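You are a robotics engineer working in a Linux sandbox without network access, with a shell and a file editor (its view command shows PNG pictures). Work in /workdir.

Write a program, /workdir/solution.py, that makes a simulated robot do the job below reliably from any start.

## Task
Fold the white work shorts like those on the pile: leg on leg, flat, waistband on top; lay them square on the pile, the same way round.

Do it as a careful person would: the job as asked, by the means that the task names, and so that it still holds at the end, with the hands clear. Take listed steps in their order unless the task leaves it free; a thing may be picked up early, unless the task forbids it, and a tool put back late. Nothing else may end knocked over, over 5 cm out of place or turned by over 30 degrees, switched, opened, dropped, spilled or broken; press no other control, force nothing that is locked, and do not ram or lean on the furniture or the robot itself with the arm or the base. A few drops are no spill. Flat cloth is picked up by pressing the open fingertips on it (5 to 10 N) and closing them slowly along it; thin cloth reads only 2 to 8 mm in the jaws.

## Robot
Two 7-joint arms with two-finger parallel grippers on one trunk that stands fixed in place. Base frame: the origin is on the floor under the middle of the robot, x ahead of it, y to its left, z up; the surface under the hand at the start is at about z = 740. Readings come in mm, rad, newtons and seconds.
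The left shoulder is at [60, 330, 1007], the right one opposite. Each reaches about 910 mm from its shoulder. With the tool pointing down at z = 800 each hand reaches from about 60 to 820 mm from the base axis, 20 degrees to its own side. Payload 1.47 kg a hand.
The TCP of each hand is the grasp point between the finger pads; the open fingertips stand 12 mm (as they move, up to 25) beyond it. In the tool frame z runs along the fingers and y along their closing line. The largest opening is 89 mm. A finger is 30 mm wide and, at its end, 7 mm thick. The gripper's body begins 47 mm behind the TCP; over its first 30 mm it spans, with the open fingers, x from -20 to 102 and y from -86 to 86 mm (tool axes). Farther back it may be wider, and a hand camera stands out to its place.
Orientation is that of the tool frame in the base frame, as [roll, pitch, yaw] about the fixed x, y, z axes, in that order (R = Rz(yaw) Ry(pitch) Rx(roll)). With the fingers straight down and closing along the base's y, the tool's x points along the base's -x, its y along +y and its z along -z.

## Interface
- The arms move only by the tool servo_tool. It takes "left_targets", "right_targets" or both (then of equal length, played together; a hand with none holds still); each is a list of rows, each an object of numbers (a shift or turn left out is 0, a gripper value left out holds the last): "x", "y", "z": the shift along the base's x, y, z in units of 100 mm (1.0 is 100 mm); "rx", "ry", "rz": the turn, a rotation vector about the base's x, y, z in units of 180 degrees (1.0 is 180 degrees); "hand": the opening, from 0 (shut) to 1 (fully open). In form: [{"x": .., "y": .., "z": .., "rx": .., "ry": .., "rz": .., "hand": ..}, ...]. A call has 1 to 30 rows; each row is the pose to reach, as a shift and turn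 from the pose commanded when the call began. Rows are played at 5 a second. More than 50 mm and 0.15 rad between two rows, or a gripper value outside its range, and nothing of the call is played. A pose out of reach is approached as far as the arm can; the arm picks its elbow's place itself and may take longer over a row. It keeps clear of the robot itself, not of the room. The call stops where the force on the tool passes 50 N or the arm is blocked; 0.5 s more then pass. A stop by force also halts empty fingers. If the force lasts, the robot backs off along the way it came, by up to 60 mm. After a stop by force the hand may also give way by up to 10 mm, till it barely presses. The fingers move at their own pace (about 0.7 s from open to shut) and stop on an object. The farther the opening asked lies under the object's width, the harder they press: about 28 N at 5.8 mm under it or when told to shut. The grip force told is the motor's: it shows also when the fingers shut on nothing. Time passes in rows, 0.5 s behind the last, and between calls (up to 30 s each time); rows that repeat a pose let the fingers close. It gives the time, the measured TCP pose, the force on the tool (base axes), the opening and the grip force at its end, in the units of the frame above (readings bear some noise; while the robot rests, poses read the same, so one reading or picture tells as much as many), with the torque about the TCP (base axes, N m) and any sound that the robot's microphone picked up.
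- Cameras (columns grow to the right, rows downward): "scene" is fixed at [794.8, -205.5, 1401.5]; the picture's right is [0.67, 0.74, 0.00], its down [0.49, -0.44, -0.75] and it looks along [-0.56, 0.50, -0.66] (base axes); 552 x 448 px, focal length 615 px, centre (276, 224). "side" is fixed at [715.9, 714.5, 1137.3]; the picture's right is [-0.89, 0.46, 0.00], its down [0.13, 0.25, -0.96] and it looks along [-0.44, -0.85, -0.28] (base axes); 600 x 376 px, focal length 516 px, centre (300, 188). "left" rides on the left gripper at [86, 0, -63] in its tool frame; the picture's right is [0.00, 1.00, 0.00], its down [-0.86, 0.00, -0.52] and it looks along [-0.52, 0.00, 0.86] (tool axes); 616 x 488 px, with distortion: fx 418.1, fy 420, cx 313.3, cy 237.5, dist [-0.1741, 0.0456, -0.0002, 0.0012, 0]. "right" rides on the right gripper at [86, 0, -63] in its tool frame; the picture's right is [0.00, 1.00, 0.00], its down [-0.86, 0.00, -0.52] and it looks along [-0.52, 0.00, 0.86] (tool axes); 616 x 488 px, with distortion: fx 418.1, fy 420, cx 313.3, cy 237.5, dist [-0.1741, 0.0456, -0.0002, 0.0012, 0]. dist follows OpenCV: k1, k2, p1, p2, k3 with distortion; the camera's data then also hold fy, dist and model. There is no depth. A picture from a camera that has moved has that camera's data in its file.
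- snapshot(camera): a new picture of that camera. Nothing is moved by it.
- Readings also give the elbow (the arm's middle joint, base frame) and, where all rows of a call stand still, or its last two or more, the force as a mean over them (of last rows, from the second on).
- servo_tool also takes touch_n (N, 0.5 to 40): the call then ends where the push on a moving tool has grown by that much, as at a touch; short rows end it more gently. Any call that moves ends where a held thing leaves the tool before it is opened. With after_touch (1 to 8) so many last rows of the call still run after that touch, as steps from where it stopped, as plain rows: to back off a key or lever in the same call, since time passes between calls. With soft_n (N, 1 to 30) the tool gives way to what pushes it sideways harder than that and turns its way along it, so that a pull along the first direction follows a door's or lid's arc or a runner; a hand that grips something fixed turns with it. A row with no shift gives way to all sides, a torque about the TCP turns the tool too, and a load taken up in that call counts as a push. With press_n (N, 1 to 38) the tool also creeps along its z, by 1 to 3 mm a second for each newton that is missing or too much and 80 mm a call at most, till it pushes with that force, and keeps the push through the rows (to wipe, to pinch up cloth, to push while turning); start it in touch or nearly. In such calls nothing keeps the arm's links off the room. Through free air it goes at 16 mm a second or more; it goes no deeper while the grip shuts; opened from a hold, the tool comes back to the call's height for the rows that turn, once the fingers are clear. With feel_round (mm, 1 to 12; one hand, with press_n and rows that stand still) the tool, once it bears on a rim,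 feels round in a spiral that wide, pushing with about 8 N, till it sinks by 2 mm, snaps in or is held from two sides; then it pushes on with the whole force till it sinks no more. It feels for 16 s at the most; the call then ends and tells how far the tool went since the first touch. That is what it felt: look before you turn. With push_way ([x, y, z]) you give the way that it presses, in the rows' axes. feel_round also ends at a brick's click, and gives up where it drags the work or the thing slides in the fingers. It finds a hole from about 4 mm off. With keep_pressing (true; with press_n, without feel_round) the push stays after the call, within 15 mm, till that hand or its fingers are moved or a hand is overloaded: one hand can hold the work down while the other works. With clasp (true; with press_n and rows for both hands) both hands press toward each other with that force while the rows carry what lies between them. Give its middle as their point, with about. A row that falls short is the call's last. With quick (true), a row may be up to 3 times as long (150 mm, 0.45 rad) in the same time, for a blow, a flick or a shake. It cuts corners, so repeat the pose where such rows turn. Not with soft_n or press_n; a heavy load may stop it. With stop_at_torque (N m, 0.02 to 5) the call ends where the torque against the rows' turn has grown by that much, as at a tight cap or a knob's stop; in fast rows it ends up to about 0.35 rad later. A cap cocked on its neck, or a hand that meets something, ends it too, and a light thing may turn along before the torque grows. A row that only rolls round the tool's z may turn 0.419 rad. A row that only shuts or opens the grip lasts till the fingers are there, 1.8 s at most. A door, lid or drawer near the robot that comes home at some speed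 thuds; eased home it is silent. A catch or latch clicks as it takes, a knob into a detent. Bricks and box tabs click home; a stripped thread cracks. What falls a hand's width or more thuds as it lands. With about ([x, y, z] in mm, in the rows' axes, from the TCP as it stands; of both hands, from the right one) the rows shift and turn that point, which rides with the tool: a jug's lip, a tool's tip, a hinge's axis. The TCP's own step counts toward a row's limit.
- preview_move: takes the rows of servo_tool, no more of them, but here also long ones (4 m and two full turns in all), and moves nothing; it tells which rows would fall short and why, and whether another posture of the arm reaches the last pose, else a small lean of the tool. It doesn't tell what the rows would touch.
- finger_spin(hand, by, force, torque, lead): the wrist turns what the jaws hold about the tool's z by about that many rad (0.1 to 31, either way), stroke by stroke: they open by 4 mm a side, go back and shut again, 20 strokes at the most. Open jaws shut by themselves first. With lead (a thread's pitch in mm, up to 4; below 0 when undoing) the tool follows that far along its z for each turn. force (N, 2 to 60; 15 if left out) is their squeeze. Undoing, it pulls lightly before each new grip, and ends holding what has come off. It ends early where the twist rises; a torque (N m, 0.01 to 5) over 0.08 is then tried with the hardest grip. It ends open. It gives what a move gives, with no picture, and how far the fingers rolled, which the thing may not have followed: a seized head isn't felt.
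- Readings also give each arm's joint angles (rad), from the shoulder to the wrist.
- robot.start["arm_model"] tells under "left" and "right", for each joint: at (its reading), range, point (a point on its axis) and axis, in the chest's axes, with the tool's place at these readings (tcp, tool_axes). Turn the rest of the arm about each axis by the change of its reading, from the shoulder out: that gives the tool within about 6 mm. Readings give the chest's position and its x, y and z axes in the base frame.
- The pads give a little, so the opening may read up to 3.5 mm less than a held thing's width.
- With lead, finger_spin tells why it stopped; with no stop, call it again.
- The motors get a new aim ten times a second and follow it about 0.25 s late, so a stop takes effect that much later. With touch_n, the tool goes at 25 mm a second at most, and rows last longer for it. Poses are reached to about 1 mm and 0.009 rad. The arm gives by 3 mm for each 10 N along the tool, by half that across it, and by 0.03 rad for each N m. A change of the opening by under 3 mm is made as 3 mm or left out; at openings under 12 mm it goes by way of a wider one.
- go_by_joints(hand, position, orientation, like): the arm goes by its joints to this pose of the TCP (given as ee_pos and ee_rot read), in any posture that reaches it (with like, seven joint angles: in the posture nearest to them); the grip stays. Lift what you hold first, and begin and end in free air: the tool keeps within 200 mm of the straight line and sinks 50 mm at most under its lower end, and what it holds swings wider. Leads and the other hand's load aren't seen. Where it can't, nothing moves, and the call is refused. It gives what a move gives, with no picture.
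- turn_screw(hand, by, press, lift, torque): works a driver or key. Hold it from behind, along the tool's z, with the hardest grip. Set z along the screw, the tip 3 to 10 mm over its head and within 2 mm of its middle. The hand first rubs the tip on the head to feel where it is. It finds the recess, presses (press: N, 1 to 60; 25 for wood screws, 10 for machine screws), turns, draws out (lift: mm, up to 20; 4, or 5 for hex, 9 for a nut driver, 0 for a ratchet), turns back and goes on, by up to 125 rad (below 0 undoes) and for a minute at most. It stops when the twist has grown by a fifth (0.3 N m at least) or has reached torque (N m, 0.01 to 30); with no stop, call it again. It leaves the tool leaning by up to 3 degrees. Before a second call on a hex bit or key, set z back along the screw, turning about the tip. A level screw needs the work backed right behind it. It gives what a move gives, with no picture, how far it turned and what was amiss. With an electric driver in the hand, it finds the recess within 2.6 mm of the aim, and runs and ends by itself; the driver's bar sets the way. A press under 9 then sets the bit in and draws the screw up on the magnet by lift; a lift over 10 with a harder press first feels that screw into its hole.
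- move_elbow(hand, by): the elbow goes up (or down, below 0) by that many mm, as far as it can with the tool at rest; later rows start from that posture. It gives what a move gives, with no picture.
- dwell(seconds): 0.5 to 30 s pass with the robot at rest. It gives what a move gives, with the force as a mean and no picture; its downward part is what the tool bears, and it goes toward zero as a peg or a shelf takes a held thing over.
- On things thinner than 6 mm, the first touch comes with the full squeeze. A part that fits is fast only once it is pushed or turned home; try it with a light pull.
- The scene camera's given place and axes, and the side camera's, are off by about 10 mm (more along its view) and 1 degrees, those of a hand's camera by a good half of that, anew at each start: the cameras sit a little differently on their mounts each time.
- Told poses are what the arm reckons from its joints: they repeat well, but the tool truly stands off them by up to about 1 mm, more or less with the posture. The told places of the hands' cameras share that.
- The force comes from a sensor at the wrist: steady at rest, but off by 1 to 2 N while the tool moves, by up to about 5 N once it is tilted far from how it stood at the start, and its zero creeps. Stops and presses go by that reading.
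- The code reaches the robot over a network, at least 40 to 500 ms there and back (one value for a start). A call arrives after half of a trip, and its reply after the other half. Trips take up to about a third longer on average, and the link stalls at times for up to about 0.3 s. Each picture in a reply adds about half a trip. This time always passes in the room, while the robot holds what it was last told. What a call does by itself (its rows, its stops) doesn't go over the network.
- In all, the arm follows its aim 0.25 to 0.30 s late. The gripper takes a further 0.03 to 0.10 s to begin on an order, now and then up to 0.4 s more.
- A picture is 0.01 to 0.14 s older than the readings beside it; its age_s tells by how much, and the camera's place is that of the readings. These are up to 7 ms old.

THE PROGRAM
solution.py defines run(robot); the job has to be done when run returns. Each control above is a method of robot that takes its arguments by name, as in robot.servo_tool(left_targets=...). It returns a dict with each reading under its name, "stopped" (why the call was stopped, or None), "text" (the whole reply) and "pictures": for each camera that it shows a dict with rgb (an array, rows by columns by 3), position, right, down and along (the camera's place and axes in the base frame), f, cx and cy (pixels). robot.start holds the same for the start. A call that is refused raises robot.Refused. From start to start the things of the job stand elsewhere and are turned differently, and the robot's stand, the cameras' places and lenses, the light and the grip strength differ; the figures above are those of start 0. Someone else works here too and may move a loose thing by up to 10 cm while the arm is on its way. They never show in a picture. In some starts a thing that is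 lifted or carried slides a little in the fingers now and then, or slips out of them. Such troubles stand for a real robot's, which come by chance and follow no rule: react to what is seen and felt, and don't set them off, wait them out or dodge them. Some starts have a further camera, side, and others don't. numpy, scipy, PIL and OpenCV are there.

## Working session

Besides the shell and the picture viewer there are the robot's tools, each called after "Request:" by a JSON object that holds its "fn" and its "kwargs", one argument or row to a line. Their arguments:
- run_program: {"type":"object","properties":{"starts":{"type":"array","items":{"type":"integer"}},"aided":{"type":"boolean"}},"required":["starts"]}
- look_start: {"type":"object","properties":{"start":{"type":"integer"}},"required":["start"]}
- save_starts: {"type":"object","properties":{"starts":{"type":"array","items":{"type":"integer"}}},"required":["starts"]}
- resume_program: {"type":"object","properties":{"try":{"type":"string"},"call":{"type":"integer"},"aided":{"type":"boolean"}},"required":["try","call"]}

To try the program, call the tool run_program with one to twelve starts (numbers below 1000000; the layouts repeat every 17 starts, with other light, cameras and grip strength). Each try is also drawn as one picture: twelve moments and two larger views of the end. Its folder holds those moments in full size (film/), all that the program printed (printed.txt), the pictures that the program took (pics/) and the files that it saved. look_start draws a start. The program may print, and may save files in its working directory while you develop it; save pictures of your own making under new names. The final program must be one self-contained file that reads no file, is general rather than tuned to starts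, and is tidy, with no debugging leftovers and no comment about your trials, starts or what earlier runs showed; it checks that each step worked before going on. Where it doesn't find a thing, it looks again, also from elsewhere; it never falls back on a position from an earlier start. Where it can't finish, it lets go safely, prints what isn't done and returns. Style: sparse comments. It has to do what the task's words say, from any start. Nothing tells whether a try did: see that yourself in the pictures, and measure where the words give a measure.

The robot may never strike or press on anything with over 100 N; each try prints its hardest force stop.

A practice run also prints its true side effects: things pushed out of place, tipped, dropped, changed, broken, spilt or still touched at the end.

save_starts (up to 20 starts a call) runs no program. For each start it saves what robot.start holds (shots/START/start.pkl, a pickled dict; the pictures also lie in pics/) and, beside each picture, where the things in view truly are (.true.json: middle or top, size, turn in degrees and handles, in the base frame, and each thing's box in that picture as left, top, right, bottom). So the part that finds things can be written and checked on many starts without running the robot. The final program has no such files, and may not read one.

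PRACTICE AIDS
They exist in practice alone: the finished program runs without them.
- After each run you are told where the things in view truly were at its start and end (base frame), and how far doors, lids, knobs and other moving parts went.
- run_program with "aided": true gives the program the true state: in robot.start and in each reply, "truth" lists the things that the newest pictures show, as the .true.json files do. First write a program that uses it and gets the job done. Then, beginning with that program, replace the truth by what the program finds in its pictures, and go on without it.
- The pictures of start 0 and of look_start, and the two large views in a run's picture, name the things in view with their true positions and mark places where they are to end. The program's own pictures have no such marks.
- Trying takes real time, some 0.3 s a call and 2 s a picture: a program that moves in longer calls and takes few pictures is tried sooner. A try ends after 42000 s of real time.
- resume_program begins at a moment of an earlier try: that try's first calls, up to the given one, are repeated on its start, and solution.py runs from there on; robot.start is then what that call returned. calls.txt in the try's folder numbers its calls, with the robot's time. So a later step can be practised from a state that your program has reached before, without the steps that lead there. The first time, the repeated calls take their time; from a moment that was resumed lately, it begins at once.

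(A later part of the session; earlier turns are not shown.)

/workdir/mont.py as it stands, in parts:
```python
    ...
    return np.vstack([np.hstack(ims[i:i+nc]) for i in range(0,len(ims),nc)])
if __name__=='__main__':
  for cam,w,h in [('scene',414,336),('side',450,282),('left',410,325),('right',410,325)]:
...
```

View /workdir/pics/m_scene.png

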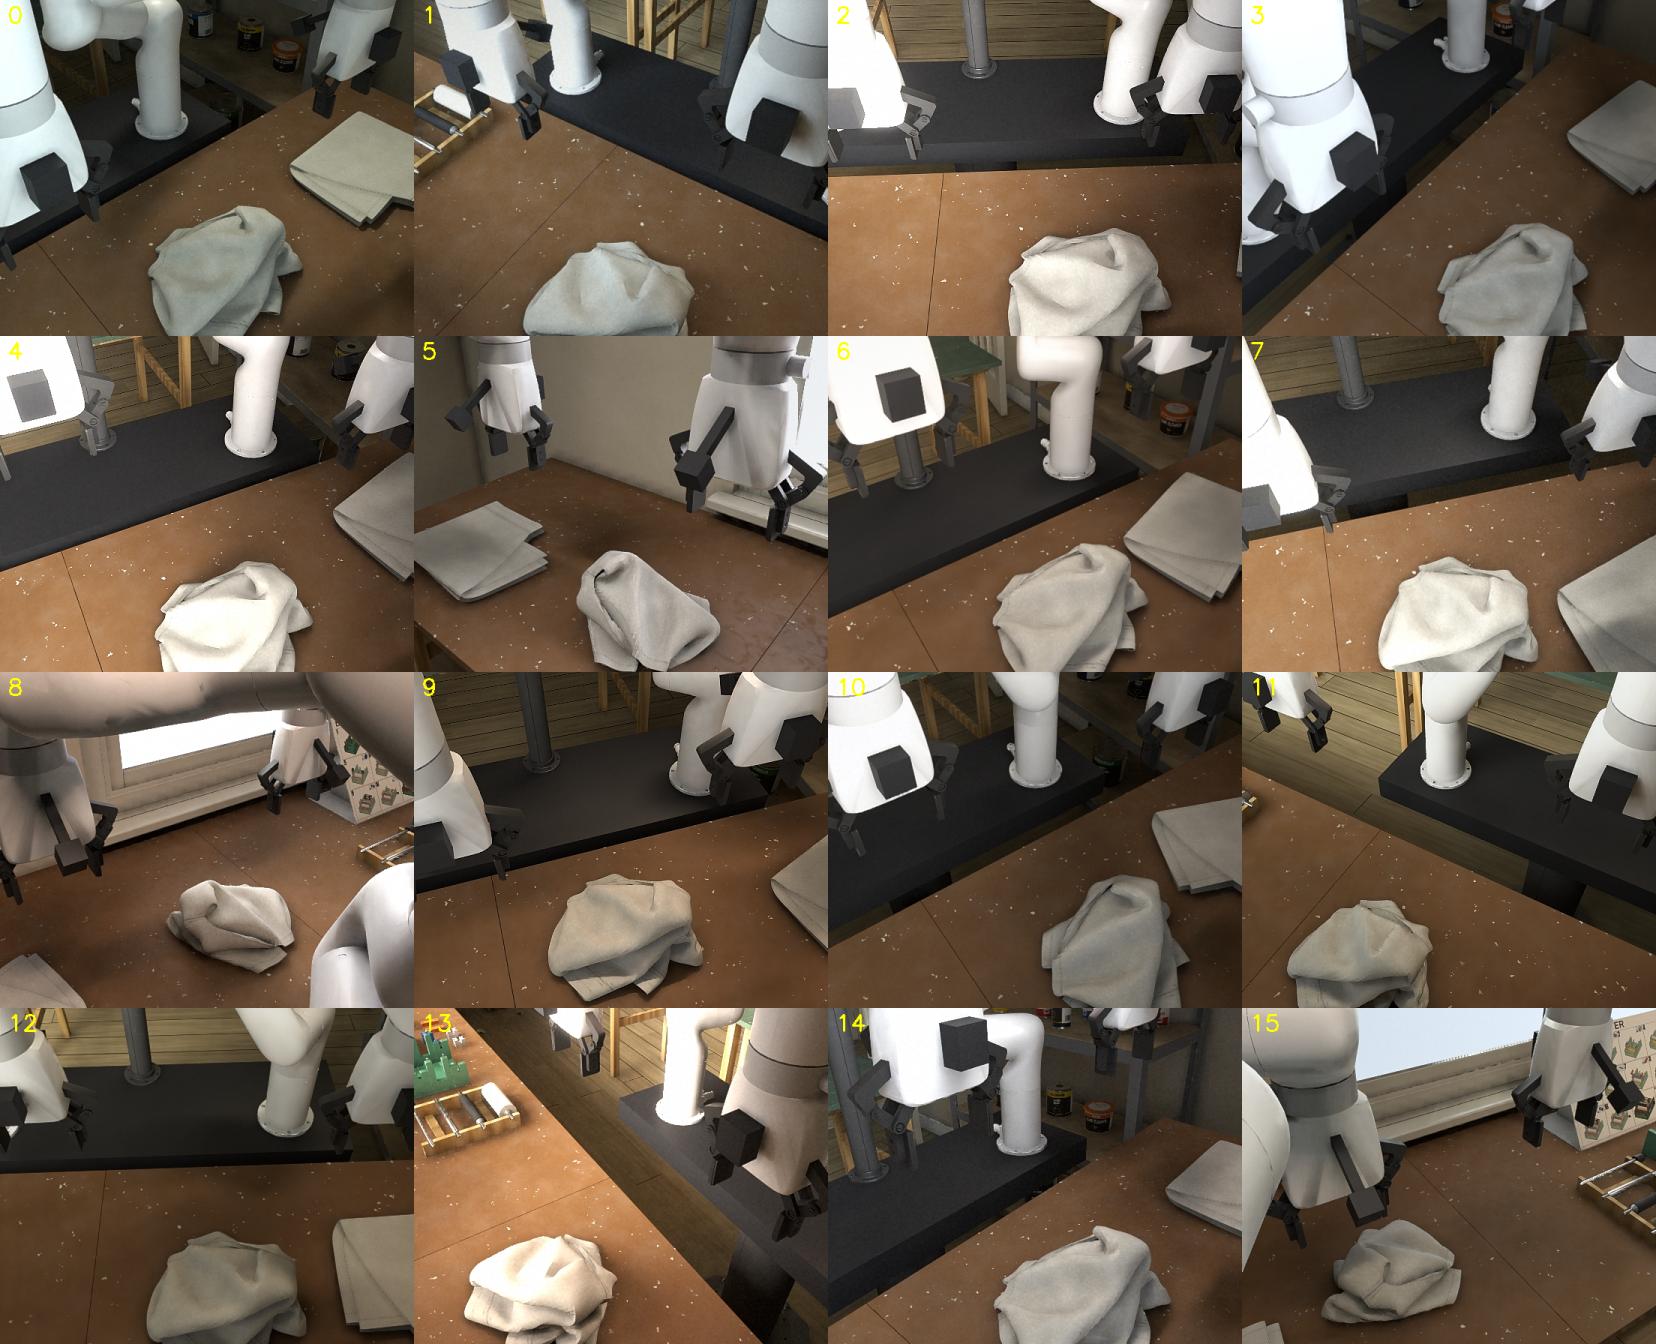

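View /workdir/pics/m_side.png

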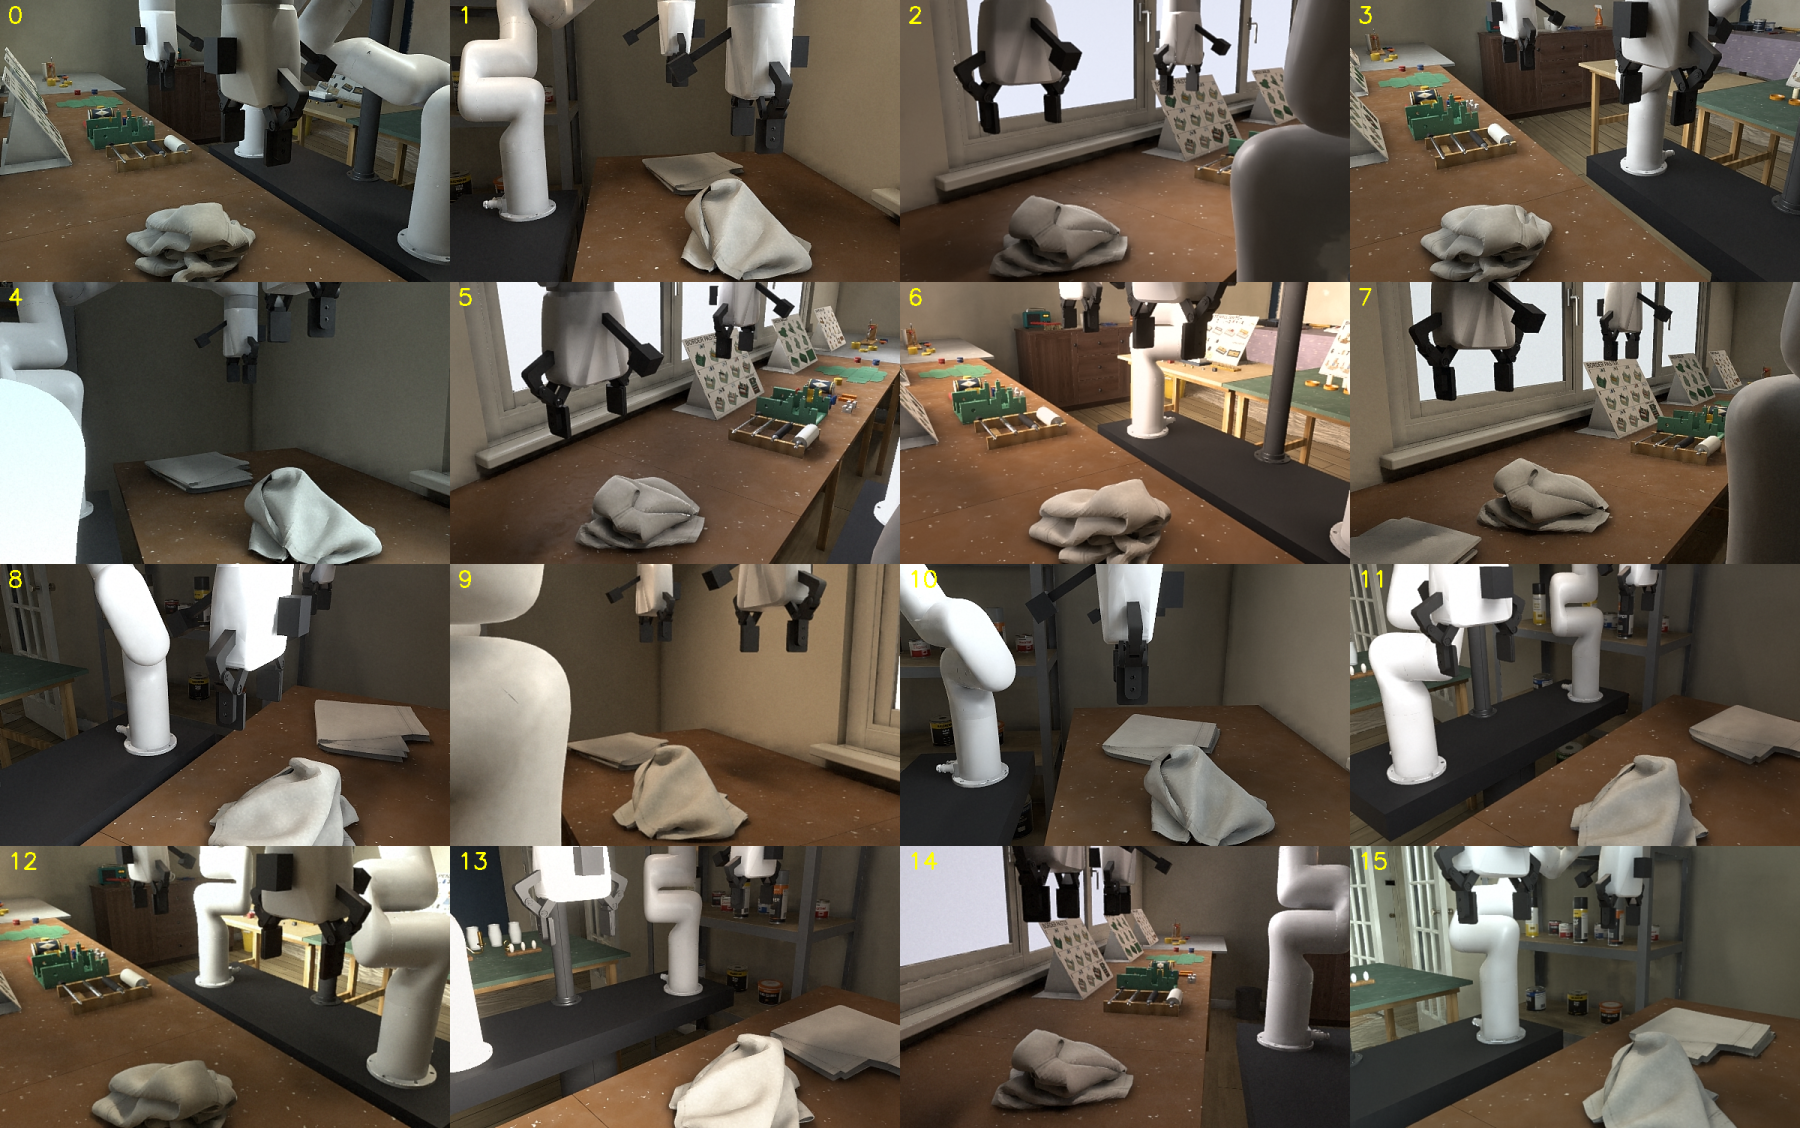

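```bash
cd /workdir; cat > solution.py <<'E'
import numpy as np, time, pickle
from scipy.spatial.transform import Rotation as Rot

def down(yaw=0.0, lean=0.0):
    return Rot.from_euler('z', yaw) * Rot.from_euler('y', lean) * Rot.from_euler('xyz', [np.pi, 0, np.pi])

class Bot:
    def __init__(s, robot):
        s.r = robot
        s.last = robot.start
        s.p = {h: np.array(robot.start[h + '_ee_pos'], float) for h in ('left', 'right')}
        s.R = {h: Rot.from_euler('xyz', robot.start[h + '_ee_rot']) for h in ('left', 'right')}
    def move(s, goals, step=45, **kw):
        n = 1
        for h, (p, R) in goals.items():
            n = max(n, int(np.ceil(np.linalg.norm(np.array(p) - s.p[h]) / step)), int(np.ceil((R * s.R[h].inv()).magnitude() / 0.14)))
        args = {}
        for h, (p, R) in goals.items():
            d = (np.array(p) - s.p[h]) / 100
            w = (R * s.R[h].inv()).as_rotvec() / np.pi
            args[h + '_targets'] = [dict(zip(['x', 'y', 'z', 'rx', 'ry', 'rz'], map(float, np.r_[d, w] * (i + 1) / n))) for i in range(n)]
            s.p[h] = np.array(p, float); s.R[h] = R
        t = time.time()
        s.last = s.r.servo_tool(**args, **kw)
        print('real', time.time() - t, list(s.last.get('pictures', {})))
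        print(s.last['text'])
        return s.last

def run(robot):
    b = Bot(robot)
    print(robot.start.get('truth'))
    r = b.move({'left': ([560, 550, 1150], down(0, 0.54)), 'right': ([480, 50, 1150], down(0, 0.54))})
    for c in ('left', 'right'):
        t = time.time()
        r = robot.snapshot(camera=c)
        print('snap', time.time() - t, r.keys(), r['text'])
    r = b.move({'left': ([560, 550, 1000], down(0, 0.54)), 'right': ([480, 140, 1050], down(0, 0.54))})
    for c in ('left', 'right'):
        r = robot.snapshot(camera=c)
    print(r.get('truth'))
E
```

```text
(no output)
```

Request:
{"fn": "run_program", "kwargs": {
  "starts": [0],
  "aided": true
}}

```text
start 0: the program ran to its end; ended at 4 s after 6 calls; force stops 0; side effects: none; picture: runs/002_start0/film.png
truly, at the start (base frame, mm): white work shorts middle [481.0, 145.0, 773.0], its own corners (two of the hem, then the upper outer ends) [[438.0, 168.0, 741.0], [410.0, 54.0, 741.0], [511.0, 9.0, 745.0], [578.0, 145.0, 743.0]], the middle of its top edge [480.0, 65.0, 741.0], 19% lying open; folded white work shorts middle [506.0, 550.0, 764.0], turned -86.0 degrees; folded white work shorts middle [499.0, 550.0, 748.0], turned -88.0 degrees; guide rod middle [430.0, -420.0, 772.0], turned -90.0 degrees; press roller middle [370.0, -420.0, 772.0], turned -90.0 degrees; roller rest middle [395.0, -420.0, 758.0], turned -90.0 degrees; ribbed paste roller middle [300.0, -420.0, 772.0], turned -90.0 degrees; roll spindle middle [490.0, -427.0, 772.0], turned -90.0 degrees
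truly, at the end (base frame, mm): white work shorts middle [481.0, 145.0, 773.0], its own corners (two of the hem, then the upper outer ends) [[438.0, 168.0, 741.0], [410.0, 54.0, 741.0], [511.0, 9.0, 745.0], [578.0, 145.0, 743.0]], the middle of its top edge [480.0, 65.0, 741.0], 19% lying open; folded white work shorts middle [506.0, 550.0, 764.0], turned -86.0 degrees; folded white work shorts middle [499.0, 550.0, 748.0], turned -88.0 degrees
, 1172.0]
left hand out of reach, approached as far as the arm can: row 5 (row 5: the arm is stretched; short by 21.0 mm and 0.052 rad)
right_ee_pos: [472.2, 9.5, 1117.3]
right_ee_rot: [-3.138, -0.398, 3.14]
right_wrist_force: [0.3, 0.1, -0.5]
right_wrist_torque: [-0.01, 0.08, 0.0]
right_width: 88.9
right_gripper_force: 0.0
right_joint angles: [0.552, 0.812, 0.079, 0.389, 0.216, 2.262, -2.416]
right_elbow: [269.9, -195.9, 1170.9]
right hand out of reach, approached as far as the arm can: row 5 (row 5: the arm is stretched; short by 19.0 mm and 0.052 rad)
left joints allow a turn about the tool's z of: [5.585, -0.524]
right joints allow a turn about the tool's z of: [5.585, -0.698]
chest position: [0.1, -0.2, 1007.0]
chest axes: [[1.0, 0.0002, -0.0001], [-0.0002, 1.0, 0.0001], [0.0001, -0.0001, 1.0]]
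snap 1.4545636177062988 dict_keys(['stopped', 'text', 'taken', 'truth', 'pictures']) taken
snap 1.3494453430175781 dict_keys(['stopped', 'text', 'taken', 'truth', 'pictures']) taken
real 4.0280656814575195 []
time: 3.7
left_ee_pos: [543.4, 502.0, 965.7]
left_ee_rot: [-3.136, -0.405, 3.14]
left_wrist_force: [-0.5, -0.4, -0.7]
left_wrist_torque: [0.04, -0.03, -0.02]
left_width: 88.9
left_gripper_force: 0.1
left_joint angles: [0.504, 1.154, -1.621, 1.286, 0.86, 1.997, 2.225]
left_elbow: [319.0, 246.9, 1128.0]
right_ee_pos: [471.8, 98.9, 1017.2]
right_ee_rot: [-3.14, -0.396, 3.14]
right_wrist_force: [0.5, 0.3, -0.3]
right_wrist_torque: [-0.02, 0.08, 0.0]
right_width: 88.9
right_gripper_force: 0.1
right_joint angles: [0.639, 0.885, 0.157, 0.583, 0.159, 1.967, -2.344]
right_elbow: [263.0, -168.0, 1152.1]
left joints allow a turn about the tool's z of: [5.76, -0.873]
right joints allow a turn about the tool's z of: [5.411, -0.698]
chest position: [0.1, -0.2, 1007.0]
chest axes: [[1.0, 0.0, 0.0], [0.0, 1.0, 0.0], [0.0, 0.0, 1.0]]
[{'name': 'white work shorts', 'centre': [481.0, 145.0, 773.0], 'corners': [[351.0, 152.0, 743.0], [446.0, 14.0, 748.0], [582.0, 53.0, 750.0], [552.0, 254.0, 742.0]], 'top_z': 860.0, 'own_corners': [[438.0, 168.0, 741.0], [410.0, 54.0, 741.0], [511.0, 9.0, 745.0], [578.0, 145.0, 743.0]], 'lies_open': 0.19, 'neck': [480.0, 65.0, 741.0]}, {'name': 'folded white work shorts', 'centre': [506.0, 550.0, 764.0], 'size': [317.0, 278.0, 16.0], 'yaw': -86.0, 'tilt': 0, 'foot_top_z': [756.0, 772.0]}, {'name': 'folded white work shorts', 'centre': [499.0, 550.0, 748.0], 'size': [317.0, 278.0, 16.0], 'yaw': -88.0, 'tilt': 0, 'foot_top_z': [737.0, 758.0]}]
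```

```bash
cd /workdir; ls -R | grep -v 000_ | head -80
```

```text
.:
mont.py
pics
runs
shots
show.py
solution.py
start0

./pics:
m_left.png
m_right.png
m_scene.png
m_side.png

./runs:
002_start0

./runs/002_start0:
calls.txt
film
film.png
pics
printed.txt
solution.py

./runs/002_start0/film:
00_0s.png
01_0s.png
02_0s.png
03_0s.png
04_0s.png
05_0s.png
06_4s.png
07_4s.png
08_4s.png
09_4s.png
10_4s.png
11_4s.png

./runs/002_start0/pics:
002_left.json
002_left.png
003_right.json
003_right.png
005_left.json
005_left.png
006_right.json
006_right.png

./shots:
0
1
10
11
12
13
14
15
16
2
3
4
5
6
7
8
9

./shots/0:
pics
start.pkl

./shots/0/pics:

./shots/1:
pics
start.pkl

./shots/1/pics:
```

```bash
cd /workdir; cat runs/002_start0/calls.txt; head -c 2500 runs/002_start0/printed.txt; python3 -c "
import cv2,numpy as np
d='runs/002_start0/pics/'
a=[cv2.imread(d+n+'.png') for n in ['002_left','003_right','005_left','006_right']]
cv2.imwrite('pics/v.png',np.vstack([np.hstack(a[:2]),np.hstack(a[2:])]))"
```

```text
1 2.0 s servo_tool
2 2.0 s snapshot
3 2.1 s snapshot
4 3.7 s servo_tool
5 3.8 s snapshot
6 3.9 s snapshot
[{'name': 'white work shorts', 'centre': [481.0, 145.0, 773.0], 'corners': [[351.0, 152.0, 743.0], [446.0, 14.0, 748.0], [582.0, 53.0, 750.0], [552.0, 254.0, 742.0]], 'top_z': 860.0, 'own_corners': [[438.0, 168.0, 741.0], [410.0, 54.0, 741.0], [511.0, 9.0, 745.0], [578.0, 145.0, 743.0]], 'lies_open': 0.19, 'neck': [480.0, 65.0, 741.0]}, {'name': 'folded white work shorts', 'centre': [506.0, 550.0, 764.0], 'size': [317.0, 278.0, 16.0], 'yaw': -86.0, 'tilt': 0, 'foot_top_z': [756.0, 772.0]}, {'name': 'folded white work shorts', 'centre': [499.0, 550.0, 748.0], 'size': [317.0, 278.0, 16.0], 'yaw': -88.0, 'tilt': 0, 'foot_top_z': [737.0, 758.0]}, {'name': 'guide rod',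 'centre': [430.0, -420.0, 772.0], 'size': [178.0, 14.0, 14.0], 'yaw': -90.0, 'tilt': 0, 'foot_top_z': [765.0, 779.0]}, {'name': 'press roller', 'centre': [370.0, -420.0, 772.0], 'size': [182.0, 24.0, 24.0], 'yaw': -90.0, 'tilt': 0, 'foot_top_z': [760.0, 784.0]}, {'name': 'roller rest', 'centre': [395.0, -420.0, 758.0], 'size': [166.0, 230.0, 36.0], 'yaw': -90.0, 'tilt': 0, 'foot_top_z': [740.0, 776.0]}, {'name': 'ribbed paste roller', 'centre': [300.0, -420.0, 772.0], 'size': [182.0, 44.0, 44.0], 'yaw': -90.0, 'tilt': 0, 'foot_top_z': [750.0, 794.0]}, {'name': 'roll spindle', 'centre': [490.0, -427.0, 772.0], 'size': [202.0, 22.0, 22.0], 'yaw': -90.0, 'tilt': 0, 'foot_top_z': [761.0, 783.0]}]
real 6.522522687911987 []
time: 2.0
left_ee_pos: [543.5, 502.3, 1116.6]
left_ee_rot: [3.14, -0.403, 3.142]
left_wrist_force: [-0.4, -0.1, -0.5]
left_wrist_torque: [-0.03, -0.03, 0.01]
left_width: 88.9
left_gripper_force: 0.1
left_joint angles: [-0.033, 0.944, -1.407, 0.386, 0.885, 2.428, 2.485]
left_elbow: [301.0, 390.2, 1172.0]
left hand out of reach, approached as far as the arm can: row 5 (row 5: the arm is stretched; short by 21.0 mm and 0.052 rad)
right_ee_pos: [472.2, 9.5, 1117.3]
right_ee_rot: [-3.138, -0.398, 3.14]
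right_wrist_force: [0.3, 0.1, -0.5]
right_wrist_torque: [-0.01, 0.08, 0.0]
right_width: 88.9
right_gripper_force: 0.0
right_joint angles: [0.552, 0.812, 0.079, 0.389, 0.216, 2.262, -2.416]
right_elbow: [269.9, -195.9, 1170.9]
right hand out of reach, approached as far as the arm can: row 5 (row 5: the arm is stretched; short by 19.0 mm and 0.052 rad)
left joints allow a turn about the tool's z of: [5.585, -0.524]
right joints allow a turn about the tool's z of: [5.585, -0.698]
chest position: [0.1, -0.2, 1007.0]
chest axes: [[1.0, 0.0002, -0.0001], [-0.0002, 1.0, 0.0001], [0.0001, -0.0001,
```

View /workdir/pics/v.png

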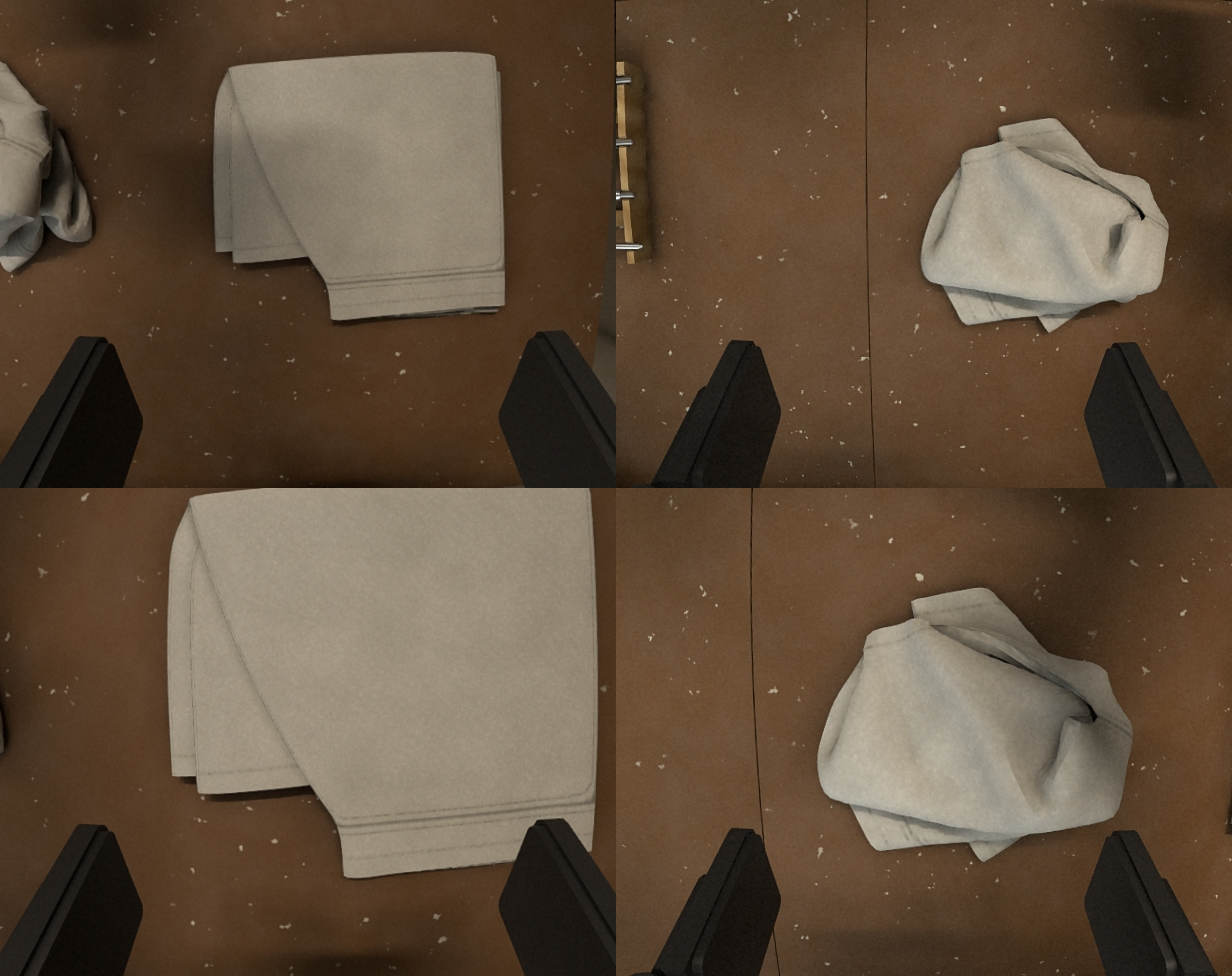

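View /workdir/runs/002_start0/film.png

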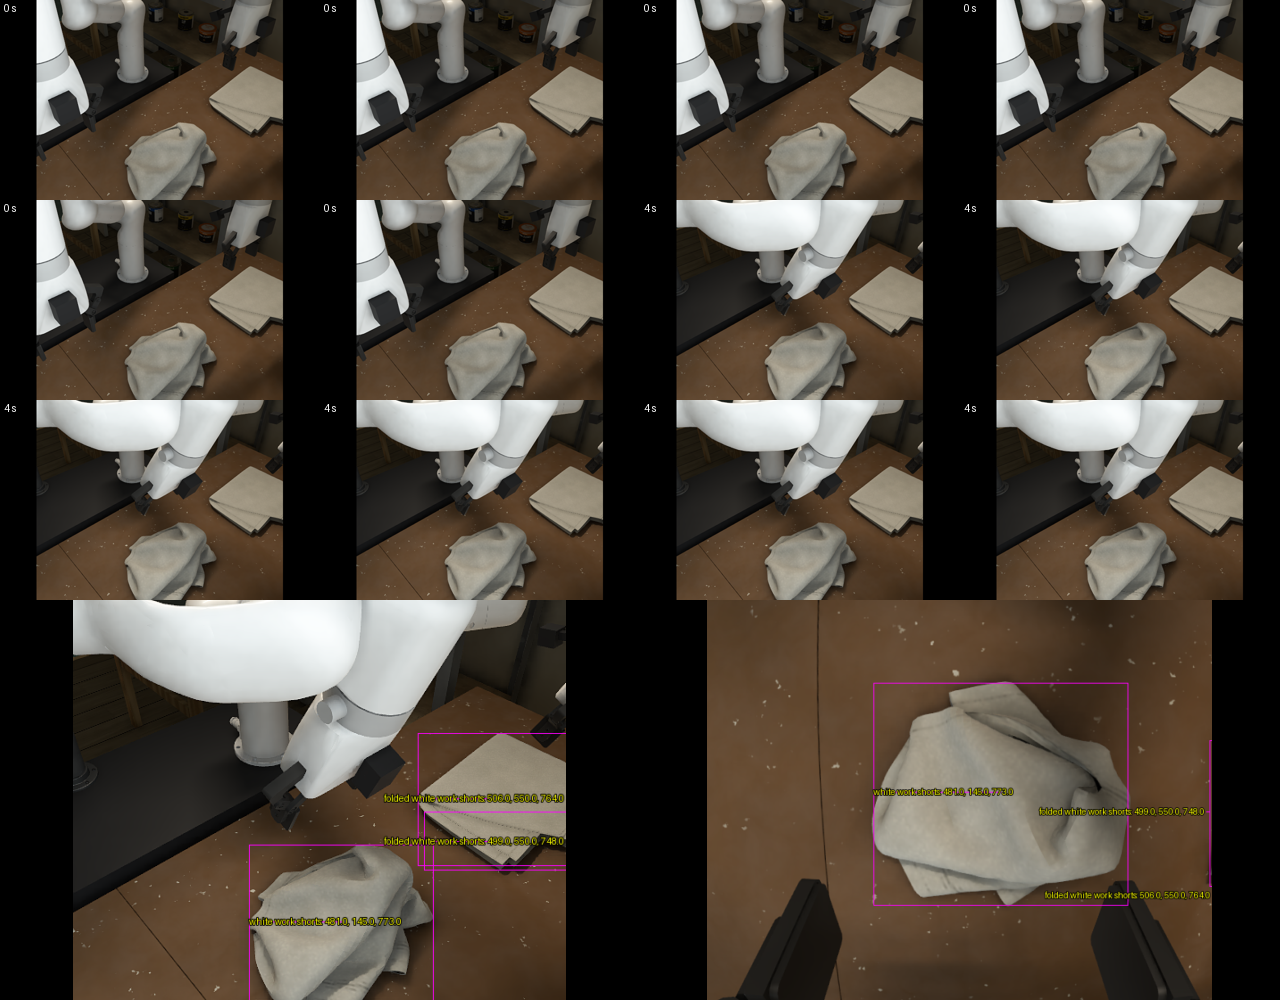

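```bash
cd /workdir; cat > tools.py <<'E'
import numpy as np, cv2, json, glob, os, sys
def load(path):
    d=json.load(open(path[:-4]+'.json'))
    d={k:(np.array(v,float) if isinstance(v,list) else v) for k,v in d.items()}
    d['rgb']=cv2.imread(path)[:,:,::-1].copy()
    return d
def project(c,P):
    Q=np.asarray(P,float)-c['position']
    z=Q@c['along']; z=np.where(z>1,z,1e-3)
    x=Q@c['right']/z; y=Q@c['down']/z
    if 'dist' in c:
        k1,k2,p1,p2,k3=c['dist']; r2=np.minimum(x*x+y*y,4)
        g=1+k1*r2+k2*r2*r2+k3*r2**3
        x,y=x*g+2*p1*x*y+p2*(r2+2*x*x), y*g+p1*(r2+2*y*y)+2*p2*x*y
    return np.stack([c['cx']+c['f']*x,c['cy']+c.get('fy',c['f'])*y],-1)
def ortho(c,x0,x1,y0,y1,z,res=1.0):
    # robot's view: up = +x, left = +y
    xs=np.arange(x1,x0,-res); ys=np.arange(y1,y0,-res)
    X,Y=np.meshgrid(xs,ys,indexing='ij')
    uv=project(c,np.stack([X,Y,np.full_like(X,z)],-1)).astype(np.float32)
    return cv2.remap(c['rgb'],uv[...,0],uv[...,1],cv2.INTER_CUBIC)
def gridlines(im,x1,y1,res=1.0,step=50):
    im=im.copy()
    h,w=im.shape[:2]
    for x in np.arange(np.floor(x1/step)*step,x1-h*res,-step):
        r=int((x1-x)/res); cv2.line(im,(0,r),(12,r),(255,255,0)); cv2.putText(im,str(int(x)),(14,r+4),0,.35,(255,255,0))
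        for y in np.arange(np.floor(y1/step)*step,y1-w*res,-step):
            cv2.circle(im,(int((y1-y)/res),r),1,(0,255,255),-1)
    for y in np.arange(np.floor(y1/step)*step,y1-w*res,-step):
        q=int((y1-y)/res); cv2.line(im,(q,0),(q,8),(255,255,0)); cv2.putText(im,str(int(y)),(q-10,20),0,.35,(255,255,0))
    return im
def save(p,im): cv2.imwrite(p,im[:,:,::-1] if im.ndim==3 else im)
def grid(ims,nc,w=None,h=None):
    w=w or ims[0].shape[1]; h=h or ims[0].shape[0]
    out=[]
    for i in ims:
        s=min(w/i.shape[1],h/i.shape[0]); i=cv2.resize(i,None,fx=s,fy=s,interpolation=cv2.INTER_AREA)
        if i.ndim==2: i=np.dstack([i]*3)
        o=np.zeros((h,w,3),np.uint8); o[:i.shape[0],:i.shape[1]]=i[:h,:w]; out.append(o)
    while len(out)%nc: out.append(np.zeros_like(out[0]))
    return np.vstack([np.hstack(out[i:i+nc]) for i in range(0,len(out),nc)])
if __name__=='__main__':
    # tools.py run [ncols] [width] [filter...]
    run=sorted(glob.glob(f'runs/{sys.argv[1]}*'))[-1]; nc=int(sys.argv[2]); w=int(sys.argv[3])
    fs=sorted(glob.glob(run+'/pics/*.png'))
    if len(sys.argv)>4:
        lo,hi=int(sys.argv[4]),int(sys.argv[5]); fs=[f for f in fs if lo<=int(os.path.basename(f).split('_')[0])<=hi]
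    if len(sys.argv)>6: fs=[f for f in fs if sys.argv[6] in f]
    ims=[]
    for f in fs:
        im=cv2.imread(f)[:,:,::-1].copy()
        if os.path.exists(f[:-4]+'.json'):
            c=json.load(open(f[:-4]+'.json'))
            if c['down'][2]>0.3 and ('left' in f or 'right' in f): im=im[::-1,::-1].copy()
        cv2.putText(im,os.path.basename(f)[:-4],(10,30),0,1,(255,255,0),2); ims.append(im)
    save('pics/v.png',grid(ims,nc,w,int(w*.8)))
    print(run,len(ims))
E
python3 -c "
from tools import *
c=load('runs/002_start0/pics/002_left.png')
o=ortho(c,330,690,360,740,772,.4)
o=cv2.convertScaleAbs(o,alpha=2.2,beta=-130)
save('pics/v.png',gridlines(o,690,740,.4))"
```

```text
(no output)
```

View /workdir/pics/v.png

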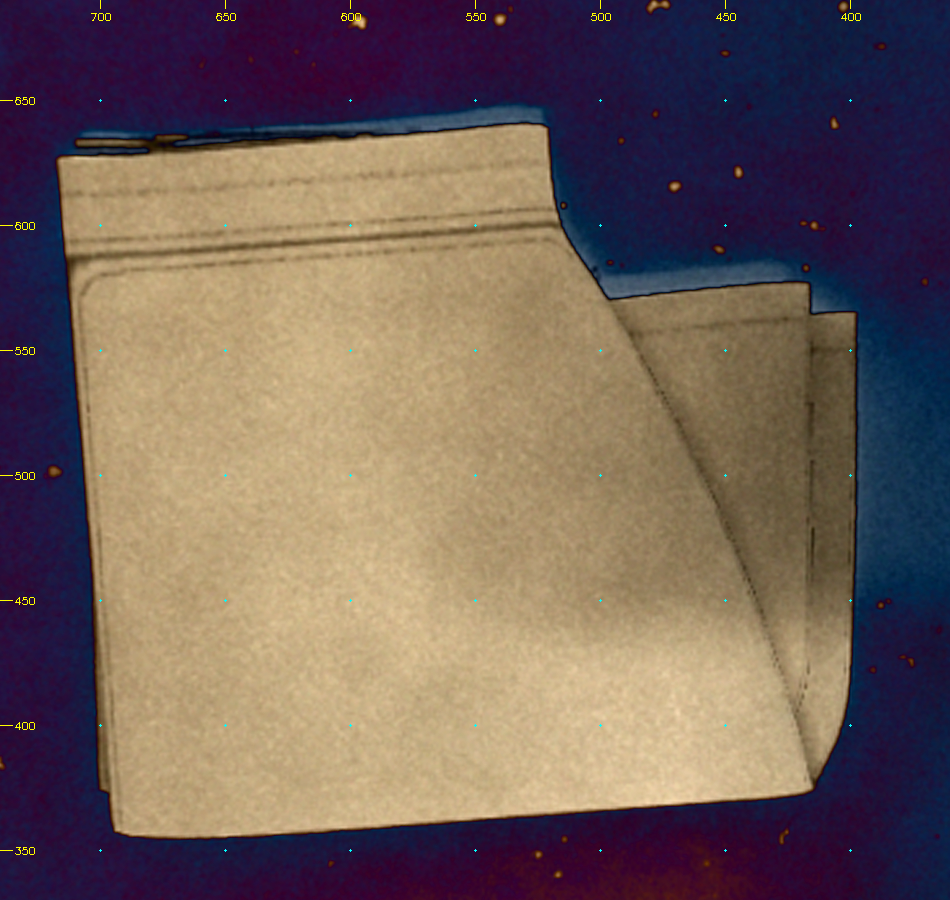

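```bash
cd /workdir; cat > kin.py <<'E'
import numpy as np, pickle
from scipy.spatial.transform import Rotation as Rot
from scipy.optimize import least_squares
D=pickle.load(open('/workdir/shots/0/start.pkl','rb'))
def rod(a,t):
    K=np.array([[0,-a[2],a[1]],[a[2],0,-a[0]],[-a[1],a[0],0]])
    return np.eye(3)+np.sin(t)*K+(1-np.cos(t))*K@K
def fk(h,q,full=False):
    m=D['arm_model'][h]; R=np.eye(3); t=np.array(D['chest position'],float); pts=[];ax=[]
    for i in range(7):
        a=np.array(m['axis'][i]); a=a/np.linalg.norm(a); p=np.array(m['point'][i])
        pts.append(R@p+t); ax.append(R@a)
        Ri=rod(a,q[i]-m['at'][i]); t=R@(p-Ri@p)+t; R=R@Ri
    out=R@np.array(m['tcp'])+t, R@np.array(m['tool_axes']).T
    return out+(np.array(pts),np.array(ax)) if full else out
def ik(h,p,R,q0=None,n=60):
    m=D['arm_model'][h]; rg=np.array(m['range']); q=np.array(q0 if q0 is not None else m['at'],float)
    R=R.as_matrix() if hasattr(R,'as_matrix') else R
    for i in range(n):
        a,B,pts,ax=fk(h,q,True)
        e=np.r_[(np.array(p)-a)/200,Rot.from_matrix(R@B.T).as_rotvec()]
        if np.linalg.norm(e)<1e-3: break
        J=np.vstack([np.cross(ax,a-pts).T/200,ax.T])
        dq=J.T@np.linalg.solve(J@J.T+.01*np.eye(6),e)
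        q=np.clip(q+dq*min(1,.3/np.abs(dq).max()),rg[:,0]+.03,rg[:,1]-.03)
    return q,np.linalg.norm(e[:3])*200,np.linalg.norm(e[3:])
if __name__=='__main__':
    def down(yaw=0.0, lean=0.0):
        return Rot.from_euler('z', yaw) * Rot.from_euler('y', lean) * Rot.from_euler('xyz', [np.pi, 0, np.pi])
    for z,lean in [(750,0),(800,0),(1000,0),(1150,0),(1250,0),(1300,-.5),(1400,-.8),(1500,-1.2),(1600,-1.57)]:
        print('z',z,'lean',lean)
        for x in range(850,199,-100):
            s=''
            for y in range(800,-501,-50):
                az=np.arctan2(y-330,x-60)
                R=Rot.from_euler('z',az)*down(0,lean)
                q,e,r=ik('left',[x,y,z],R,[-az,0,0,1.5,0,1.5,0]) 
                q2,e2,r2=ik('left',[x,y,z],R,[-az,0,0,1.5,0,1.5,2.8]) 
                s+='#' if min(e+r*100,e2+r2*100)<2 else '.'
            print(x,s)
E
python3 kin.py
```

```text
z 750 lean 0
850 ...........................
750 ......########.............
650 ..################.........
550 #####################......
450 ######################.....
350 ######........#########....
250 ####..##....##..########...
z 800 lean 0
850 ...........................
750 ......########.............
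650 ..################.........
550 #####################......
450 ######........########.....
350 ###....######....######....
250 ##...###....###...######...
z 1000 lean 0
850 ...........................
750 ...........................
650 ...##############..........
550 .###............###........
450 #.......####......###......
350 ....###########.....##.....
250 ...##############....##....
z 1150 lean 0
850 ...........................
750 ...........................
650 .........#.................
550 ...#...........#...........
450 .#................#........
350 .....##########............
250 ...##############...#......
z 1250 lean 0
850 ...........................
750 ...........................
650 ...........................
550 ...........................
450 ...........................
350 ......########.............
250 ....############...........
z 1300 lean -0.5
850 ...........................
750 ...........................
650 ...........................
550 ...........................
450 .....##########............
350 ...##############..........
250 .#################.........
z 1400 lean -0.8
850 ...........................
750 ...........................
650 ...........................
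550 ........####...............
450 ....############...........
350 ..################.........
250 .##################........
z 1500 lean -1.2
850 ...........................
750 ...........................
650 ...........................
550 .....##########............
450 ..################.........
350 .##################........
250 ####################.......
z 1600 lean -1.57
850 ...........................
750 ...........................
650 ..............#............
550 .....##########............
450 ..################.........
350 .##################........
250 ####################.......
```

```bash
cd /workdir; cat > lib.py <<'E'
import numpy as np, time, pickle, cv2
from scipy.spatial.transform import Rotation as Rot

def down(yaw=0.0, lean=0.0):
    return Rot.from_euler('z', yaw) * Rot.from_euler('y', lean) * Rot.from_euler('xyz', [np.pi, 0, np.pi])

def tilt(az, a):
    return Rot.from_rotvec(a * np.array([np.sin(az), -np.cos(az), 0]))

def look_at(pos, target, up=(0, 0, 1)):
    """tool pose that puts the camera at pos looking at target; fingers at picture bottom toward -up"""
    a = np.array(target, float) - pos; a /= np.linalg.norm(a)
    d = -np.array(up, float); d -= a * (d @ a); d /= np.linalg.norm(d)
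    r = np.cross(d, a)
    C = np.array([[0, 1, 0], [-.8564, 0, -.5163], [-.5163, 0, .8564]])
    R = np.array([r, d, a]).T @ C
    return np.array(pos) - R @ [86, 0, -63], Rot.from_matrix(R)

class Bot:
    def __init__(s, robot):
        s.r = robot
        s.last = robot.start
        s.t0 = time.time()
    def p(s, h): return np.array(s.last[h + '_ee_pos'], float)
    def R(s, h): return Rot.from_euler('xyz', s.last[h + '_ee_rot'])
    def report(s, tag=''):
        r = s.last
        print(tag, 't', r['time'], 'real', round(time.time() - s.t0), 'stop', r['stopped'], *[f"\n   {h} {r[h+'_ee_pos']} {r[h+'_ee_rot']} F{r[h+'_wrist_force']} w{r[h+'_width']} g{r[h+'_gripper_force']} q{r[h+'_joint angles']}" for h in ('left', 'right')])
        for l in r['text'].split('\n'):
            if not l.startswith(('left_', 'right_', 'time', 'chest', 'left joints', 'right joints')): print('   !', l)
    def path(s, paths, grip={}, **kw):
        n = max(len(v) for v in paths.values())
        for i0 in range(0, n, 30):
            args = {}
            for h, rows in paths.items():
                p0, R0 = s.p(h), s.R(h)
                out = []
                for i in range(i0, min(n, i0 + 30)):
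                    row = rows[min(i, len(rows) - 1)]
                    d = dict(zip(['x', 'y', 'z', 'rx', 'ry', 'rz'], map(float, np.r_[(row[0] - p0) / 100, (row[1] * R0.inv()).as_rotvec() / np.pi])))
                    if len(row) > 2: d['hand'] = float(row[2])
                    elif h in grip: d['hand'] = grip[h]
                    out.append(d)
                args[h + '_targets'] = out
            s.last = s.r.servo_tool(**args, **kw)
            s.report()
            if s.last['stopped']: break
        return s.last
    def move(s, step=45, grip={}, n=1, kw={}, **goals):
        goals = {h: (np.array(g[0], float), g[1] if g[1] is not None else s.R(h)) for h, g in goals.items()}
        for h, (p, R) in goals.items():
            n = max(n, int(np.ceil(np.linalg.norm(p - s.p(h)) / step)), int(np.ceil((R * s.R(h).inv()).magnitude() / 0.13)))
        paths = {}
        for h, (p, R) in goals.items():
            p0, R0 = s.p(h), s.R(h); w = (R * R0.inv()).as_rotvec()
            paths[h] = [(p0 + (p - p0) * t, Rot.from_rotvec(w * t) * R0) for t in np.arange(1, n + 1) / n]
        return s.path(paths, grip, **kw)
    def grip(s, **g):
        s.last = s.r.servo_tool(**{h + '_targets': [{'hand': v}] for h, v in g.items()}); s.report('grip')
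    def joints(s, h, p, R, like=None):
        kw = {'like': [float(v) for v in like]} if like is not None else {}
        s.last = s.r.go_by_joints(hand=h, position=[float(v) for v in p], orientation=[float(v) for v in R.as_euler('xyz')], **kw); s.report('joints')
    def snap(s, *cams):
        for c in cams:
            r = s.r.snapshot(camera=c)
        s.truth = next((t for t in r.get('truth', []) if t['name'] == 'white work shorts'), None)
        print('snap', cams, s.truth)
        return r['pictures'][c]
    def pinch(s, h, w0, force=7, n=8):
        s.last = s.r.servo_tool(**{h + '_targets': [{'hand': w0}] * 3 + [{'hand': float(w)} for w in np.linspace(w0, 0, n + 1)[1:]] + [{'hand': 0}] * 2}, press_n=force); s.report('pinch')
E
cat > mk.sh <<'E'
#!/bin/bash
cat lib.py - > solution.py
E
chmod +x mk.sh
./mk.sh <<'E'
def run(robot):
    b = Bot(robot)
    b.move(left=([480, 145, 900], down()), right=([400, -300, 1000], down()))
    b.move(left=([480, 145, 750], down()), step=10, kw=dict(touch_n=4))
    b.snap('scene')
    b.pinch('left', 1.0)
    b.move(left=([480, 145, 1000], down()), step=30)
    b.snap('scene', 'side')
    b.move(left=([480, 100, 1350], tilt(-0.5, 0.9) * down()), step=30)
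    b.snap('scene', 'side')
    p, R = look_at(np.array([400, -400, 1150.]), [480, 100, 1050])
    print(p, R.as_euler('xyz'))
    b.joints('right', p, R)
    b.snap('right')
E
```

```text
(no output)
```

Request:
{"fn": "run_program", "kwargs": {
  "starts": [0],
  "aided": true
}}

```text
start 0: the program ran to its end; ended at 20 s after 12 calls; force stops 0; side effects: shorts is still touched; picture: runs/003_start0/film.png
truly, at the start (base frame, mm): white work shorts middle [481.0, 145.0, 773.0], its own corners (two of the hem, then the upper outer ends) [[438.0, 168.0, 741.0], [410.0, 54.0, 741.0], [511.0, 9.0, 745.0], [578.0, 145.0, 743.0]], the middle of its top edge [480.0, 65.0, 741.0], 19% lying open; folded white work shorts middle [506.0, 550.0, 764.0], turned -86.0 degrees; folded white work shorts middle [499.0, 550.0, 748.0], turned -88.0 degrees; guide rod middle [430.0, -420.0, 772.0], turned -90.0 degrees; press roller middle [370.0, -420.0, 772.0], turned -90.0 degrees; roller rest middle [395.0, -420.0, 758.0], turned -90.0 degrees; ribbed paste roller middle [300.0, -420.0, 772.0], turned -90.0 degrees; roll spindle middle [490.0, -427.0, 772.0], turned -90.0 degrees
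truly, at the end (base frame, mm): white work shorts middle [527.0, 87.0, 1248.0], its own corners (two of the hem, then the upper outer ends) [[489.0, 120.0, 948.0], [543.0, 13.0, 1213.0], [588.0, 46.0, 1240.0], [607.0, 64.0, 1185.0]], the middle of its top edge [552.0, 48.0, 1269.0], 9% lying open; guide rod middle [430.0, -420.0, 772.0], turned -90.0 degrees; press roller middle [370.0, -420.0, 772.0], turned -90.0 degrees; roller rest middle [395.0, -420.0, 758.0], turned -90.0 degrees; ribbed paste roller middle [300.0, -420.0, 772.0], turned -90.0 degrees; roll spindle middle [490.0, -427.0, 772.0], turned -90.0 degrees
1.0, 9.0, 745.0], [579.0, 145.0, 743.0]], 'lies_open': 0.19, 'neck': [480.0, 65.0, 741.0]}
pinch t 11.6 real 212 stop None 
   left [481.5, 144.7, 801.0] [-3.14, 0.011, 3.138] F[0.2, 0.2, 8.2] w17.1 g26.8 q[1.717, 1.534, -1.66, 2.164, 1.496, 1.614, 2.688] 
   right [399.9, -300.3, 1000.1] [3.141, 0.0, -3.141] F[0.0, 0.1, -0.1] w88.9 g0.1 q[0.361, -0.473, -0.232, 2.382, -0.112, 1.223, -2.95]
 t 13.6 real 271 stop None 
   left [478.6, 145.7, 996.0] [-3.14, -0.014, -3.138] F[-0.2, 0.2, -1.9] w14.4 g24.7 q[1.621, 1.285, -2.014, 1.902, 1.134, 1.885, 2.731] 
   right [400.0, -300.3, 1000.1] [3.141, 0.0, -3.141] F[-0.2, 0.1, 0.1] w88.9 g0.1 q[0.361, -0.473, -0.232, 2.382, -0.112, 1.223, -2.95]
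snap ('scene', 'side') {'name': 'white work shorts', 'centre': [485.0, 153.0, 886.0], 'corners': [[364.0, 154.0, 751.0], [364.0, 75.0, 789.0], [583.0, 104.0, 875.0], [548.0, 253.0, 741.0]], 'top_z': 1016.0, 'own_corners': [[439.0, 168.0, 741.0], [435.0, 99.0, 827.0], [509.0, 94.0, 837.0], [550.0, 117.0, 795.0]], 'lies_open': 0.13, 'neck': [487.0, 112.0, 877.0]}
 t 16.8 real 358 stop None 
   left [480.5, 99.6, 1349.9] [-2.601, 0.763, -2.916] F[-1.4, 1.6, -0.7] w14.1 g23.1 q[1.766, 1.066, -2.553, 1.696, 1.456, 1.684, 2.927] 
   right [400.1, -300.3, 1000.0] [3.141, 0.0, -3.141] F[0.0, 0.0, 0.2] w88.9 g0.1 q[0.361, -0.473, -0.232, 2.382, -0.112, 1.223, -2.95]
snap ('scene', 'side') {'name': 'white work shorts', 'centre': [528.0, 86.0, 1248.0], 'corners': [[441.0, 103.0, 1285.0], [441.0, 31.0, 1258.0], [605.0, 29.0, 1310.0], [621.0, 137.0, 1214.0]], 'top_z': 1391.0, 'own_corners': [[495.0, 114.0, 949.0], [542.0, 15.0, 1213.0], [588.0, 47.0, 1240.0], [607.0, 65.0, 1186.0]], 'lies_open': 0.09, 'neck': [552.0, 49.0, 1269.0]}
[ 413.98592345 -312.58797841 1090.59982572] [ 1.77635684e-15 -1.22324651e+00 -1.72945159e+00]
joints t 19.4 real 417 stop None 
   left [480.6, 99.6, 1349.4] [-2.601, 0.763, -2.918] F[-1.0, 1.4, -0.9] w14.1 g23.9 q[1.766, 1.068, -2.552, 1.696, 1.456, 1.684, 2.927] 
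   right [414.1, -313.4, 1090.5] [0.014, -1.226, -1.742] F[-0.3, 1.4, -1.4] w88.9 g0.1 q[-1.023, 0.117, 0.333, 2.395, 1.328, 2.133, -2.475]
snap ('right',) {'name': 'white work shorts', 'centre': [528.0, 87.0, 1248.0], 'corners': [[441.0, 103.0, 1285.0], [441.0, 30.0, 1258.0], [605.0, 28.0, 1311.0], [624.0, 135.0, 1215.0]], 'top_z': 1391.0, 'own_corners': [[489.0, 120.0, 948.0], [543.0, 13.0, 1214.0], [588.0, 47.0, 1239.0], [607.0, 64.0, 1185.0]], 'lies_open': 0.09, 'neck': [552.0, 48.0, 1269.0]}
```

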